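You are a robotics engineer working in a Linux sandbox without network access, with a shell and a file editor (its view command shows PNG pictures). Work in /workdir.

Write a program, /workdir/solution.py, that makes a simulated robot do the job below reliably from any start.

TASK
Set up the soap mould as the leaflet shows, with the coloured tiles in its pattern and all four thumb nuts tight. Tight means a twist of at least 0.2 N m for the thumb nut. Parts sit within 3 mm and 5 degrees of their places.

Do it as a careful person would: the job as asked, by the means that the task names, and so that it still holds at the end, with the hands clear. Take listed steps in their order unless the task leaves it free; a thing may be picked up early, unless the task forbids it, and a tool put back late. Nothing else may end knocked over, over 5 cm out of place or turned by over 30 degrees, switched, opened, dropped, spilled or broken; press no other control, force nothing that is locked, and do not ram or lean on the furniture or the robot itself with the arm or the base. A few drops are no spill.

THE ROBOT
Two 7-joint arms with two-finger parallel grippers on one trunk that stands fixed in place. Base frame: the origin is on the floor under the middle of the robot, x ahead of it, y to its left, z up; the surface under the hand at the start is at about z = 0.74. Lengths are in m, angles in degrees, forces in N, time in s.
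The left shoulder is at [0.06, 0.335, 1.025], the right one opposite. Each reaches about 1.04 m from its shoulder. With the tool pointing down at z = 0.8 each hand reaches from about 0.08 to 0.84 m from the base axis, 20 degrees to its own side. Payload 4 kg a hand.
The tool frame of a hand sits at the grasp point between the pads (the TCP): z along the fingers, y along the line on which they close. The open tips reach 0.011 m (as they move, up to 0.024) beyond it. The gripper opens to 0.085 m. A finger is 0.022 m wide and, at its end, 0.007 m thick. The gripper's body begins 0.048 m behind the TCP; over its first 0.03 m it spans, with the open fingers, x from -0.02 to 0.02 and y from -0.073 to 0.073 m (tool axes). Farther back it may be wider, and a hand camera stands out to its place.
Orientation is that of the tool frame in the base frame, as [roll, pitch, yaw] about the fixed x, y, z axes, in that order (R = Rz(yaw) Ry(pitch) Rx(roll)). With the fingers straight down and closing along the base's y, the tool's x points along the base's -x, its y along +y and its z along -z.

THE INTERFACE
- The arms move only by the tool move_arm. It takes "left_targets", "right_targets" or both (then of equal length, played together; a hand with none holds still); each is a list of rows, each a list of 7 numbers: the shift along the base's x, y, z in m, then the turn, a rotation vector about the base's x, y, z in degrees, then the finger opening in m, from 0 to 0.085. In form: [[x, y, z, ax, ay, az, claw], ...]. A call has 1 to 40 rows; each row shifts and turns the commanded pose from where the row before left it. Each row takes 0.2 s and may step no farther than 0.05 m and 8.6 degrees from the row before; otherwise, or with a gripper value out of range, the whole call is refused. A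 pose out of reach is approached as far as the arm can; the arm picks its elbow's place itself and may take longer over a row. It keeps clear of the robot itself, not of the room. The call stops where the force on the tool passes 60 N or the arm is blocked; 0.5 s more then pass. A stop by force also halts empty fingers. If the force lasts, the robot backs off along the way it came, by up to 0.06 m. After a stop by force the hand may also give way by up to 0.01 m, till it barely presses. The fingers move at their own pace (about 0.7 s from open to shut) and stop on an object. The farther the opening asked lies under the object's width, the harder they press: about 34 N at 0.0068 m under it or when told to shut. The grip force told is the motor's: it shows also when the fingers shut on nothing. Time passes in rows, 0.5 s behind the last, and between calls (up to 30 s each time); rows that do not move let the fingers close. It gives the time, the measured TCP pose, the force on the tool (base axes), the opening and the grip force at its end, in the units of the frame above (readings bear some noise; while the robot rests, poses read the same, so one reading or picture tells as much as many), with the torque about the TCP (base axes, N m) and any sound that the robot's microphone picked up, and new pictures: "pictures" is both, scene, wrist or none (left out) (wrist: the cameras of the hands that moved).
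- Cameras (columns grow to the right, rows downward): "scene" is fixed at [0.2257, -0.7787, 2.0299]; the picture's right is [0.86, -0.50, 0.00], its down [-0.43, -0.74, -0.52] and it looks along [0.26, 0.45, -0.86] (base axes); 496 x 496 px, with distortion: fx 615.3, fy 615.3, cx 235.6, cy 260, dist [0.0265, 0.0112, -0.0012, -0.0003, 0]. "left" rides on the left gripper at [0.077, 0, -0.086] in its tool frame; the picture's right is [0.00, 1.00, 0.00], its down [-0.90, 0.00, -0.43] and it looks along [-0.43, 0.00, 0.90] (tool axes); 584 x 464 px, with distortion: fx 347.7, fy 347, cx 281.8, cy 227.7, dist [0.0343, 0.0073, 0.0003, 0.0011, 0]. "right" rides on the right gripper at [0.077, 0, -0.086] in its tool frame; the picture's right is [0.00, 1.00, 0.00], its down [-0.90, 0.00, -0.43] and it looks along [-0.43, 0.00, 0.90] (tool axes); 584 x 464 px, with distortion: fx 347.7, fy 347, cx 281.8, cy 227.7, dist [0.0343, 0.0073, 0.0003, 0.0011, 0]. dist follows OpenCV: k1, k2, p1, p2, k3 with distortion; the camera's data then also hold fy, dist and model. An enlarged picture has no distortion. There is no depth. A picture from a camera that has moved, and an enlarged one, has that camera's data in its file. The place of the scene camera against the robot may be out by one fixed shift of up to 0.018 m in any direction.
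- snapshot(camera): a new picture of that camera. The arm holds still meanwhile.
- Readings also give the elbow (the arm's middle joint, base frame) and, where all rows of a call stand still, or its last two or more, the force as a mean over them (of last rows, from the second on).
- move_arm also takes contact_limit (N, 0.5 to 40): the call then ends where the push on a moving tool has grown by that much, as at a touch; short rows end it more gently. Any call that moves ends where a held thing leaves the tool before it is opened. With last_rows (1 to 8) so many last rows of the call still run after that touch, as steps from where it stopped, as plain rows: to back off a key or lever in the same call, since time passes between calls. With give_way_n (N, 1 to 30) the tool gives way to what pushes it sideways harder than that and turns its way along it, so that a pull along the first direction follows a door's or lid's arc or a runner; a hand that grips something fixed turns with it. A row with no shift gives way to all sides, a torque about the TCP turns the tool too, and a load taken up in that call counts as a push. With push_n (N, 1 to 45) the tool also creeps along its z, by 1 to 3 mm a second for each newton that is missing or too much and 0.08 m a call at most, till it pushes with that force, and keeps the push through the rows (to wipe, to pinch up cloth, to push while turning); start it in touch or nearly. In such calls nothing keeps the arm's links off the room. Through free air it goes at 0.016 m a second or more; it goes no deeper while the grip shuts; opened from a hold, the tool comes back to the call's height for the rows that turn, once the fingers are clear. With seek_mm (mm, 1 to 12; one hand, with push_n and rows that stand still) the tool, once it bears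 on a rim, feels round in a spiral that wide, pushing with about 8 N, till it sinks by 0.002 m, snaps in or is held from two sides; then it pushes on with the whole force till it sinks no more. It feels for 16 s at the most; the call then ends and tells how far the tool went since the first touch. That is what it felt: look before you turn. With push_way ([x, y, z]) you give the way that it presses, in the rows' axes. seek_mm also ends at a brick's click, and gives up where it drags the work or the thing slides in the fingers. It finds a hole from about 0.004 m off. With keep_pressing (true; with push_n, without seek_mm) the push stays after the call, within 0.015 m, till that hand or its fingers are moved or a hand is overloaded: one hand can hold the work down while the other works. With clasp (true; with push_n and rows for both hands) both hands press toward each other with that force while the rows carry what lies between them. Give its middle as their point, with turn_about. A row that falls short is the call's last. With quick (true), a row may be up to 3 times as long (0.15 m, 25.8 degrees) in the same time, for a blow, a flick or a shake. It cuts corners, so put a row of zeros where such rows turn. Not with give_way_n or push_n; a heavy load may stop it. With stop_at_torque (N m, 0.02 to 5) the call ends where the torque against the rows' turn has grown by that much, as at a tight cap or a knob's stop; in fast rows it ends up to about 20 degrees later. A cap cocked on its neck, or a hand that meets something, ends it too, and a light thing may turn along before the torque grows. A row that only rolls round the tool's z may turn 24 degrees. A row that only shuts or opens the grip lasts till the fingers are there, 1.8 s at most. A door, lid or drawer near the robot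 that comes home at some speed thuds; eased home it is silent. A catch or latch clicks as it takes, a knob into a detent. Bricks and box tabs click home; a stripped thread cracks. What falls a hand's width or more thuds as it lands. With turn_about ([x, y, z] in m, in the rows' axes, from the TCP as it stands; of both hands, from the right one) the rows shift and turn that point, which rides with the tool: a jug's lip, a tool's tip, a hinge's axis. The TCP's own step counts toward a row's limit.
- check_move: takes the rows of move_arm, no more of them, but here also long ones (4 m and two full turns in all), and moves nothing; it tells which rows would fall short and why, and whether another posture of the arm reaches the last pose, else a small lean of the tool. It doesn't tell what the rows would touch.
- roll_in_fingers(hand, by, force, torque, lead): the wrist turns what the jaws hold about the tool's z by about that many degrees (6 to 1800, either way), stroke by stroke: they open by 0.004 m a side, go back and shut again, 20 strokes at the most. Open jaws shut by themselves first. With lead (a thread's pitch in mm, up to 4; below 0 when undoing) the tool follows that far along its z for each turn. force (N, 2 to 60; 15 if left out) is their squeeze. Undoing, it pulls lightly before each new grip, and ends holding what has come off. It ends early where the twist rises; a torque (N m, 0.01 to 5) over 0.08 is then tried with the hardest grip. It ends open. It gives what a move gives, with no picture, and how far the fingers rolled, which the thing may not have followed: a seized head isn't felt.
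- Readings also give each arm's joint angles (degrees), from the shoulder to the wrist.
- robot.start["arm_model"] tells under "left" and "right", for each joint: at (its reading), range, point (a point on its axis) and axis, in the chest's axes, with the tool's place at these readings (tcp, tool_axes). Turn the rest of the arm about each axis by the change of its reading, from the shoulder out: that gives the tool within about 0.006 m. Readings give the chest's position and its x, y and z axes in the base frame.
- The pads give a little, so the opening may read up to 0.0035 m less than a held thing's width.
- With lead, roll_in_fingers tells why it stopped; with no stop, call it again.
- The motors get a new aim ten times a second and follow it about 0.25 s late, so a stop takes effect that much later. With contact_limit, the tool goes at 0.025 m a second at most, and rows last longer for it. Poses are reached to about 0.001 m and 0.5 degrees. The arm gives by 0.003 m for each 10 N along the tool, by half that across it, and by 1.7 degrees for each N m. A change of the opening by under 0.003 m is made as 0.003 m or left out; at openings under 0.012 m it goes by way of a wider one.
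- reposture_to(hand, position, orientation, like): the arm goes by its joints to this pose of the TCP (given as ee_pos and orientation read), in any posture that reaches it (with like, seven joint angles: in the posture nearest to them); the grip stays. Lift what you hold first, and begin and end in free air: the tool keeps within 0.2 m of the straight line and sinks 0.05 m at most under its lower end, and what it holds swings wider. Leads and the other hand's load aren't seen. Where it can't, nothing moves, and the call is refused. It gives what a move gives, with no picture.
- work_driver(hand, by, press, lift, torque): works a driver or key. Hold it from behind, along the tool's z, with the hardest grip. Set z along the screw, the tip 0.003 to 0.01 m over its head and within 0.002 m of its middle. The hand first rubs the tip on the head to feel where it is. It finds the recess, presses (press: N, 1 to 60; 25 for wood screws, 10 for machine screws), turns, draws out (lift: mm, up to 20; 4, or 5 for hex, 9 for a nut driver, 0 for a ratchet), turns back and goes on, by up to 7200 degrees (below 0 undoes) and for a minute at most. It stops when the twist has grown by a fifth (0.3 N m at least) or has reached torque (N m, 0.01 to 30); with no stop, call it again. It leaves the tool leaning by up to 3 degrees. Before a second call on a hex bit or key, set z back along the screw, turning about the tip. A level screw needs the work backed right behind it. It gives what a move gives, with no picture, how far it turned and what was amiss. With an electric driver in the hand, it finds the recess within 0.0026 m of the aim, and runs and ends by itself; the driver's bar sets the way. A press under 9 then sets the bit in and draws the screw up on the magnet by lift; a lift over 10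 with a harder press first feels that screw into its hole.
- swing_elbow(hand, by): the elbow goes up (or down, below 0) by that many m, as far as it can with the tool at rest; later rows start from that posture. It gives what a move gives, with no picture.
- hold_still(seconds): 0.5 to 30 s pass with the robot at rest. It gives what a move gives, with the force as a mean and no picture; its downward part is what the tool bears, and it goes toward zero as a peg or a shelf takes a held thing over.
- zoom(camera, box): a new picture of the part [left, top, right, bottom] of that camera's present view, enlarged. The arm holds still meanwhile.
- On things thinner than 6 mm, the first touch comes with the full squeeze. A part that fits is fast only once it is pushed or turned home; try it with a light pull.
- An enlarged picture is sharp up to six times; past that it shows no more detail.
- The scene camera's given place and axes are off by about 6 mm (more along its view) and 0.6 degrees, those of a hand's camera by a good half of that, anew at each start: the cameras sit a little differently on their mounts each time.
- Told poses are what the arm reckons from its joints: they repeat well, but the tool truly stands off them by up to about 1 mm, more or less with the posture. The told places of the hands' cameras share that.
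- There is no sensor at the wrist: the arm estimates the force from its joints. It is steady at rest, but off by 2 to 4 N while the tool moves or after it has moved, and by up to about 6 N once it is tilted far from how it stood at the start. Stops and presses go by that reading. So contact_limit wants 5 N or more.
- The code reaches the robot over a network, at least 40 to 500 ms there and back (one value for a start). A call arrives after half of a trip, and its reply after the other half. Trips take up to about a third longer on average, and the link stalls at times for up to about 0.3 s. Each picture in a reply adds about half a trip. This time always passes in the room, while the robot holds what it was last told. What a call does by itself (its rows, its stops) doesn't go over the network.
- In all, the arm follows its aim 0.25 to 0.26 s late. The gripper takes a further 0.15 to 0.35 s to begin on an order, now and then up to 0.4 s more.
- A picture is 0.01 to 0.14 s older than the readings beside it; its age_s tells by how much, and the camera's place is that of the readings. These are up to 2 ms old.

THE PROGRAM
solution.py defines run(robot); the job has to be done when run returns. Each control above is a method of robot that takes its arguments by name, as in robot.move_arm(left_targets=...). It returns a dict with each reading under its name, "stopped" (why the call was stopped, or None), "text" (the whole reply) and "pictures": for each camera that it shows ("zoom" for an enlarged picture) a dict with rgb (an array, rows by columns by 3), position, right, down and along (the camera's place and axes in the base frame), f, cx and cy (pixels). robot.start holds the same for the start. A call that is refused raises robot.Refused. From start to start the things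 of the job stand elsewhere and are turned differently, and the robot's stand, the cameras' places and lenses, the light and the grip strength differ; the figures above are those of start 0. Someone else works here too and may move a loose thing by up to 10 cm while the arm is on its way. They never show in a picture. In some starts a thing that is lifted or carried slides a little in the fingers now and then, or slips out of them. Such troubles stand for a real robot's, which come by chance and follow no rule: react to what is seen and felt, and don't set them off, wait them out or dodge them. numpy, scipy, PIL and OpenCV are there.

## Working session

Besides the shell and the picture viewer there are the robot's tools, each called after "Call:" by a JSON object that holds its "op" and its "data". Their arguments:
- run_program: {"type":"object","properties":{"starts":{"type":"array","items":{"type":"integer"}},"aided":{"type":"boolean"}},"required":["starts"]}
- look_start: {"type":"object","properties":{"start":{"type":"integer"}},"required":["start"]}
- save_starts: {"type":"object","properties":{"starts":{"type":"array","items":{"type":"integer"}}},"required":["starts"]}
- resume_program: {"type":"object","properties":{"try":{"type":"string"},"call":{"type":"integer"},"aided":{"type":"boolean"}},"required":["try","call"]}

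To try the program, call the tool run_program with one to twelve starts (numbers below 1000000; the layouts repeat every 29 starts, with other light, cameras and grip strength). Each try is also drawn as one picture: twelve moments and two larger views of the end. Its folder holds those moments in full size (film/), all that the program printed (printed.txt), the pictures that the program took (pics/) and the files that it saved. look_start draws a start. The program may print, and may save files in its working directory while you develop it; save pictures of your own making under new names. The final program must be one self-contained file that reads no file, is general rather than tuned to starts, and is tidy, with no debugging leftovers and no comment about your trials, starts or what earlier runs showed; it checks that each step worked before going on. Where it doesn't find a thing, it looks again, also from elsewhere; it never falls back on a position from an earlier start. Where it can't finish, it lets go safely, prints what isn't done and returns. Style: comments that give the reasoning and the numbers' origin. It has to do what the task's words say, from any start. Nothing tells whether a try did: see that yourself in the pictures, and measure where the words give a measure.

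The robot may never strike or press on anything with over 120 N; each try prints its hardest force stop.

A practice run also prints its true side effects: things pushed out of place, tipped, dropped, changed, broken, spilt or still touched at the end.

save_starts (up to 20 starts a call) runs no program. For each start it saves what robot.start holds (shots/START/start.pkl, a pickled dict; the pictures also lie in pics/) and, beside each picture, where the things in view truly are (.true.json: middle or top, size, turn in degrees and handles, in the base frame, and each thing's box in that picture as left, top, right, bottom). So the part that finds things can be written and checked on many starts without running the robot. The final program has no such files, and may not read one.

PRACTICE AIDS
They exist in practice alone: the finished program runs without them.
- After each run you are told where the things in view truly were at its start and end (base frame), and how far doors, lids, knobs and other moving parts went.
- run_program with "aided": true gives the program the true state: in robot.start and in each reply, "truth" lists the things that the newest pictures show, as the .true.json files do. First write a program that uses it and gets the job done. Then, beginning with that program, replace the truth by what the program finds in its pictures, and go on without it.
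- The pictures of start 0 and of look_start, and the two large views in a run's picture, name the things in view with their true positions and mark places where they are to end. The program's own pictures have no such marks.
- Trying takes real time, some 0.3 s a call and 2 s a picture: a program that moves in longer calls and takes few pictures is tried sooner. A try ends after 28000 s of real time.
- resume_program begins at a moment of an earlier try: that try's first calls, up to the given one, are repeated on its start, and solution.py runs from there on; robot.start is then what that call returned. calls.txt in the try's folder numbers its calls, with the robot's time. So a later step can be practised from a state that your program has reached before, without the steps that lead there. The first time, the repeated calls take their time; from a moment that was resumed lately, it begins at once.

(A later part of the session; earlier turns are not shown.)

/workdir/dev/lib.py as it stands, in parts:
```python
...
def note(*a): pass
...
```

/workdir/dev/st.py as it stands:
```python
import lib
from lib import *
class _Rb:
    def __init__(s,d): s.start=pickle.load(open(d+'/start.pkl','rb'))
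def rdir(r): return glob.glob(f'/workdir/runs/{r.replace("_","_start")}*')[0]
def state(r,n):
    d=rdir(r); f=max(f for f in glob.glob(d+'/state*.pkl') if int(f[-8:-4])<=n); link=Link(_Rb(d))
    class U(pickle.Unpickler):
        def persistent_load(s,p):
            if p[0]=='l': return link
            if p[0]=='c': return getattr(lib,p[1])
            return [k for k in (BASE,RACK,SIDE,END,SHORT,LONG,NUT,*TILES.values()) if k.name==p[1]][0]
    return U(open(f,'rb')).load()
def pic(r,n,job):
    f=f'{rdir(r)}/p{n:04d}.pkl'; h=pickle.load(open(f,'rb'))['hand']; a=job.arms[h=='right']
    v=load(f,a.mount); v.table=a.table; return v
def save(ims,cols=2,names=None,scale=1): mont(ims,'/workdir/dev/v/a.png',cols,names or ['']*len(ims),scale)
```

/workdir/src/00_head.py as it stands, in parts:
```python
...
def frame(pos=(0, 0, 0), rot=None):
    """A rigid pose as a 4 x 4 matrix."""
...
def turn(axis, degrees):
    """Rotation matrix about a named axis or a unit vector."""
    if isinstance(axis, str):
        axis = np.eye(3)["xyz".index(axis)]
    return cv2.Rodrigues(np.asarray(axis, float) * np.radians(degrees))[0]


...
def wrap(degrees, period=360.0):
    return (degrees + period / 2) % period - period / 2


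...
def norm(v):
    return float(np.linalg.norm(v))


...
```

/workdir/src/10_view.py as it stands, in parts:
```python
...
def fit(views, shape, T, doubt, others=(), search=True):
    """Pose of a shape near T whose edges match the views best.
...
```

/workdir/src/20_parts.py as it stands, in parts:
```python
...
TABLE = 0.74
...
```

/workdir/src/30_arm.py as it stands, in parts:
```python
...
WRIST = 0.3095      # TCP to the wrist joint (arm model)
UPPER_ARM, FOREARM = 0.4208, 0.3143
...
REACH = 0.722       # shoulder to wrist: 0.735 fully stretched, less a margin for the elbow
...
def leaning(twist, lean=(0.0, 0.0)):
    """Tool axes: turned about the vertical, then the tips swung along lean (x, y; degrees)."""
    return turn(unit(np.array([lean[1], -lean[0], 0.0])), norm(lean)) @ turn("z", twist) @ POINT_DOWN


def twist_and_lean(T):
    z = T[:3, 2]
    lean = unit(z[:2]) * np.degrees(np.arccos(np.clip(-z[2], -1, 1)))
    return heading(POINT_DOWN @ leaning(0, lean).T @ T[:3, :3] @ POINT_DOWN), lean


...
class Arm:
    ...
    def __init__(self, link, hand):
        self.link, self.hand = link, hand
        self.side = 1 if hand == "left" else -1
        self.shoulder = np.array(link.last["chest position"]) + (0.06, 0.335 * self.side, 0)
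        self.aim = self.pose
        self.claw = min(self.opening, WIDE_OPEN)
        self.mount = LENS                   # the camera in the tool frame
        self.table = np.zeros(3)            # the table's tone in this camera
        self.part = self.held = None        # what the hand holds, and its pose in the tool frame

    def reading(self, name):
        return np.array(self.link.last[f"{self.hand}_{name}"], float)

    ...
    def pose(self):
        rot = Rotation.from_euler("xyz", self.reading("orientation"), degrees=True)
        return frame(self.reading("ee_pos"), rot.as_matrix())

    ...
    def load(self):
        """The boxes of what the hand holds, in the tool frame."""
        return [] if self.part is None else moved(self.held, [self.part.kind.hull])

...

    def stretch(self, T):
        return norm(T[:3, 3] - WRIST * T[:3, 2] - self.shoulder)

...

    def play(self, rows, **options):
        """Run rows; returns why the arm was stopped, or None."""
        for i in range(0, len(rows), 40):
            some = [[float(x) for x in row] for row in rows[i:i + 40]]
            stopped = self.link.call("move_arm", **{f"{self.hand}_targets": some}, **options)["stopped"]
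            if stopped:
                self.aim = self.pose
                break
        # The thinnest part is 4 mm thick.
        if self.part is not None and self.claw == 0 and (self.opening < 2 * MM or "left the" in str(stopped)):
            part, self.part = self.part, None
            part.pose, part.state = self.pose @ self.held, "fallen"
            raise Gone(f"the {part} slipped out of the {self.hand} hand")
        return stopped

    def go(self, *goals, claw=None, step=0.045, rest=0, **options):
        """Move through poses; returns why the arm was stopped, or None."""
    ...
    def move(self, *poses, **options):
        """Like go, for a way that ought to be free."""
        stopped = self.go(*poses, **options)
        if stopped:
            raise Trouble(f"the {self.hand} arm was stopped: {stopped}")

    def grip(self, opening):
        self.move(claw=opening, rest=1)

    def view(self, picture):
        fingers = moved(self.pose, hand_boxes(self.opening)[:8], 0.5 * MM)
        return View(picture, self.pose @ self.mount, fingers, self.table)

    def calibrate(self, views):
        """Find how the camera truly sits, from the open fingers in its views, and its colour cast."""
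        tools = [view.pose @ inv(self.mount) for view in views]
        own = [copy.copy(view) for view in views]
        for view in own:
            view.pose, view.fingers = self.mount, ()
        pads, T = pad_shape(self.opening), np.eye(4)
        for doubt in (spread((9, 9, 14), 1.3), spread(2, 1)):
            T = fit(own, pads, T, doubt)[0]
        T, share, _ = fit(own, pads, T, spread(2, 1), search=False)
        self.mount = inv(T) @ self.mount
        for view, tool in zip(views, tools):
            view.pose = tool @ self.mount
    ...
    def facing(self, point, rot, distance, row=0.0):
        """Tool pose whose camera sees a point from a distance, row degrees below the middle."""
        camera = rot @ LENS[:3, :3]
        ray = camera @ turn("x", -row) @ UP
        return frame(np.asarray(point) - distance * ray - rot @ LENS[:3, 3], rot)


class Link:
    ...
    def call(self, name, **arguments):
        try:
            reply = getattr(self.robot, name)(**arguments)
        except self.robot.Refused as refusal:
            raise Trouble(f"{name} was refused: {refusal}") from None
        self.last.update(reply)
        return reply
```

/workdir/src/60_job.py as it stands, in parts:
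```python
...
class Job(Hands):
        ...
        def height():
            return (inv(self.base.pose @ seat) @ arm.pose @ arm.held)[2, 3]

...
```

```bash
cd /workdir
python - <<'E'
import re
p='src/30_arm.py'; s=open(p).read()
a=s.index('    def stretch(self, T):'); b=s.index('    def play(self')
s=s[:a]+'''    def wrist(self, T):
        """Where T puts the wrist, from the shoulder: distance over the floor, bearing (rad), height."""
        x, y, z = T[:3, 3] - WRIST * T[:3, 2] - self.shoulder
        return np.array([np.hypot(x, y), np.arctan2(y, x), z])

    def with_wrist(self, place, rot):
        """The tool pose with these axes that has its wrist at a place."""
        r, bearing, z = place
        return frame(self.shoulder + (r * np.cos(bearing), r * np.sin(bearing), z) + WRIST * rot[:, 2], rot)

    def stretch(self, T):
        return norm(self.wrist(T)[::2])

    def posture(self, T):
        """The seven joint angles that give T with the elbow at its highest; the arms mirror each other."""
        r, bearing, z = self.wrist(T)
        d, u, f = np.hypot(r, z), UPPER_ARM, FOREARM
        rise, bend = np.arccos(np.clip([(d * d + u * u - f * f) / (2 * d * u), (d * d - u * u - f * f) / (2 * u * f)], -1, 1))
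        bearing, lift, bend = np.degrees([bearing, np.arctan2(r, z) - rise, bend])
        R = (turn("z", bearing) @ turn("y", lift + bend)).T @ T[:3, :3]
        roll, pitch, spin = np.degrees(np.arctan2([R[1, 2], norm(R[:2, 2]), -R[2, 1]], [R[0, 2], R[2, 2], R[2, 0]]))
        return np.array([-self.side * bearing, lift, 0, bend, self.side * roll, pitch, self.side * spin])

    def wound(self, T):
        """How far T winds the last joint, anticlockwise from the middle of its range."""
        return -self.side * self.posture(T)[6]

    def reaches(self, T, margin=1.0):
        """Whether T keeps a margin from the ends of the joints (6th: 117, 7th: 175 degrees).

        The upper arm must not stand upright, nor the hand in line with the forearm:
        through such poses the arm comes out in a posture that cannot be foreseen."""
        if self.stretch(T) > REACH + 0.008 * (1 - margin):
            return False
        _, lift, _, _, roll, pitch, spin = self.posture(T)
        return (lift > 16 * margin and pitch * np.cos(np.radians(roll)) > 8 * margin
                and pitch < 116 - 6 * margin and abs(spin) < 175 - 30 * margin)

    def path(self, goals, step=0.045):
        """Tool poses, one for each row, through some goals.

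        The wrist swings round the shoulder, so that the way stays within reach if its ends are."""
        poses, start, wound = [], self.aim, self.wound_now
        for goal in goals:
            (t0, l0), (t1, l1) = twist_and_lean(start), twist_and_lean(goal)
            w0, w1, spin = self.wrist(start), self.wrist(goal), wrap(t1 - t0)
            if abs(spin) > 12 or norm((goal - start)[:2, 3]) > 0.05:
                # Turn the way round that the last joint allows.
                need = self.wound(goal) - wound
                spin, wound = need + wrap(spin - need), wound + need
            # A lean that is the same within the hand at both ends turns with it: the load stays level.
            swept = spin * (norm(turn("z", spin)[:2, :2] @ l0 - l1) < 6)
            l1 = turn("z", -swept)[:2, :2] @ l1

            def at(k):
                lean = turn("z", k * swept)[:2, :2] @ (l0 + k * (l1 - l0))
                return self.with_wrist(w0 + k * (w1 - w0), leaning(t0 + k * spin, lean))

            length = 8 * max(map(norm, np.diff([at(k / 8)[:3, 3] for k in range(9)], axis=0)))
            n = int(max(1, np.ceil(length / step), np.ceil((abs(spin) + norm(l1 - l0)) / 8)))
            poses += [at(k / n) for k in range(1, n + 1)]
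            start = goal
        return poses

'''+s[b:]
s=s.replace('''            stopped = self.link.call("move_arm", **{f"{self.hand}_targets": some}, **options)["stopped"]
''','''            reply = self.link.call("move_arm", **{f"{self.hand}_targets": some}, **options)
            stopped = reply["stopped"] or ("it fell short" if "out of reach" in reply["text"] else None)
''')
s=s.replace('''    def grip(self, opening):
        self.move(claw=opening, rest=1)
''','''    def grip(self, opening):
        self.go(claw=opening, rest=1)

    def lift_elbow(self):
        """Left to itself, the elbow wanders to the side with every turn of the hand."""
        if abs(self.reading("joint angles")[2]) > 25:
            self.link.call("swing_elbow", hand=self.hand, by=0.3)
            note("elbow", self.reading("joint angles"), self.posture(self.pose))  #dev

    def untangle(self):
        """Go home by the joints if the arm is far from the posture that is planned with."""
        if np.abs(self.reading("joint angles") - self.posture(self.pose)).max() > 90:
            self.aim = self.pose
            self.go(self.with_wrist((0.45, self.wrist(self.pose)[1], 0.3), self.pose[:3, :3]))
            angles = Rotation.from_matrix(self.home[:3, :3]).as_euler("xyz", degrees=True)
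            self.link.call("reposture_to", hand=self.hand, position=self.home[:3, 3].tolist(),
                           orientation=angles.tolist(), like=self.posture(self.home).tolist())
            self.aim = self.pose
''')
s=s.replace('''        self.aim = self.pose
        self.claw = min(''','''        self.home = frame((0.45, 0.6 * self.side, 1.0), leaning(120 * self.side))    # out of the other's way
        self.aim = self.pose
        self.claw = min(''')
s=s.replace('''        self.part = self.held = None        # what the hand holds, and its pose in the tool frame''','''        self.part = self.way = None         # what the hand holds, and with which grip
        self.held = None                    # the part's pose in the tool frame''')
open(p,'w').write(s)
E
cd dev; python - <<'E'
from st import *
j=state('020_29',16)
for r in ('020_29','020_49'):
  for f in sorted(glob.glob(rdir(r)+'/p*.pkl'))[:50:5]:
    v=load(f); a=j.arms[v.hand=='right']; print(v.hand,v.r[v.hand+'_joint angles'],a.posture(v.tool).round(),a.reaches(v.tool))
for a in j.arms:
    h=frame((0.45, 0.6 * a.side, 1.0), leaning(120 * a.side)); print(a.posture(h).round())
    for x,d in ((.6,.42),(.5,.33),(.68,.36)):
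      for y in (.46,.23,0):
        T=a.facing((x,y*a.side,TABLE),leaning(90*a.side,(0,-12*a.side)),d,-13.5); print(x,y,a.posture(T).round(),a.reaches(T),round(a.stretch(T),3))
a=j.arms[1]
for p in ((0.62, -0.1, 1.08), (0.6, 0.08, 1.1), (0.62, -0.28, 1.08), (0.52, -0.05, 1.15)): T=frame(p,leaning(0,(30,0))); print(a.posture(T).round(),a.reaches(T))
E
```

```text
left [-25.3, 42.5, -0.4, 42.7, -10.8, 100.0, 113.6] [-25.  42.   0.  44. -11. 100. 113.] True
right [8.8, 41.8, -31.7, 48.8, 10.6, 86.9, 57.8] [ 22.  39.   0.  49. -11.  87.  68.] True
right [41.3, 25.2, 19.3, 103.2, -19.0, 34.1, -101.1] [  28.   25.    0.  102.   -3.   33. -116.] True
right [19.5, 52.1, -19.1, 62.9, 17.1, 68.2, 38.3] [29. 51.  0. 63.  1. 67. 48.] True
right [28.9, 6.8, 27.4, 116.9, -10.9, 37.6, -114.9] [   6.    7.    0.  116.   -4.   37. -123.] False
right [30.1, 42.1, -6.7, 81.8, 5.5, 56.5, 38.4] [35. 42.  0. 81.  0. 57. 42.] True
right [32.8, 27.9, 2.9, 93.9, -2.5, 38.1, 1.0] [32. 28.  0. 93.  0. 38. -2.] True
right [27.2, 56.2, -11.8, 50.2, 10.1, 74.2, 40.2] [32. 56.  0. 49. -0. 74. 45.] True
right [8.4, 61.1, -12.5, 41.2, 11.1, 78.5, 50.4] [13. 61.  0. 41. -0. 78. 54.] True
left [45.1, 55.8, 17.0, 49.3, -14.5, 77.0, -19.0] [ 39.  56.   0.  48.  -0.  77. -26.] True
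left [-29.5, 42.8, -12.3, 42.9, -3.2, 99.1, 109.8] [-25.  42.   0.  44. -11.  99. 113.] True
right [4.5, 45.1, -46.0, 48.0, 21.3, 89.0, 52.3] [ 21.  39.   0.  49. -11.  88.  68.] True
left [16.3, 24.0, -21.7, 106.6, 19.4, 32.3, 100.6] [ 33.  23.   0. 107.   2.  31. 116.] True
right [24.2, 52.0, -20.8, 63.7, 17.6, 67.6, -3.2] [34. 50.  0. 63.  0. 67.  7.] True
right [32.6, 50.2, -21.1, 65.6, 17.7, 67.2, -12.1] [43. 49.  0. 65.  0. 66. -2.] True
left [35.1, 22.0, 3.9, 107.5, -1.8, 30.6, 119.9] [ 33.  22.   0. 107.   2.  31. 116.] True
left [68.1, 61.2, 63.2, 74.1, -32.3, 59.7, -55.3] [ 40.  49.   0.  72.  30.  59. -97.] True
left [61.8, 30.6, 48.8, 100.2, -38.2, 43.3, 33.4] [30. 25.  0. 98.  1. 36. -0.] True
right [-28.6, 14.9, -25.3, 107.7, 14.3, 40.0, 115.6] [ -7.  13.   0. 109.   3.  39. 125.] False
left [62.5, 51.4, 54.4, 76.1, -41.8, 72.7, 42.0] [36. 43.  0. 74.  0. 62. 13.] True
[-34.  24.   0.  84.   0.  72.  94.]
0.6 0.46 [-25.  42.   0.  44. -11.  99. 113.] True 0.683
0.6 0.23 [ -2.  33.   0.  61. -12.  87.  92.] True 0.637
0.6 0 [ 22.  39.   0.  49. -11.  88.  68.] True 0.672
0.5 0.46 [-29.  30.   0.  81. -11.  75. 123.] True 0.562
0.5 0.23 [ -2.  22.   0.  94. -13.  64.  98.] True 0.505
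0.5 0 [ 26.  28.   0.  85. -12.  62.  69.] True 0.548
0.68 0.46 [-22.  58.   0.  21. -12. 105. 109.] False 0.723
0.68 0.23 [ -2.  47.   0.  45. -12.  88.  92.] True 0.68
0.68 0 [ 19.  55.   0.  29. -11.  92.  70.] True 0.712
[-34.  24.   0.  84.  -0.  72.  94.]
0.6 0.46 [-25.  42.   0.  44. -11.  99. 113.] True 0.683
0.6 0.23 [ -2.  33.   0.  61. -12.  87.  92.] True 0.637
0.6 0 [ 22.  39.   0.  49. -11.  88.  68.] True 0.672
0.5 0.46 [-29.  30.   0.  81. -11.  75. 123.] True 0.562
0.5 0.23 [ -2.  22.   0.  94. -13.  64.  98.] True 0.505
0.5 0 [ 26.  28.   0.  85. -12.  62.  69.] True 0.548
0.68 0.46 [-22.  58.   0.  21. -12. 105. 109.] False 0.723
0.68 0.23 [ -2.  47.   0.  45. -12.  88.  92.] True 0.68
0.68 0 [ 19.  55.   0.  29. -11.  92.  70.] True 0.712
[ 30.  23.   0.  80.  18.  53. 142.] True
[ 47.  37.   0.  52.  23.  71. 129.] True
[  8.  15.   0.  91.   5.  45. 169.] False
[ 43.  14.   0.  78.  22.  66. 132.] False
```

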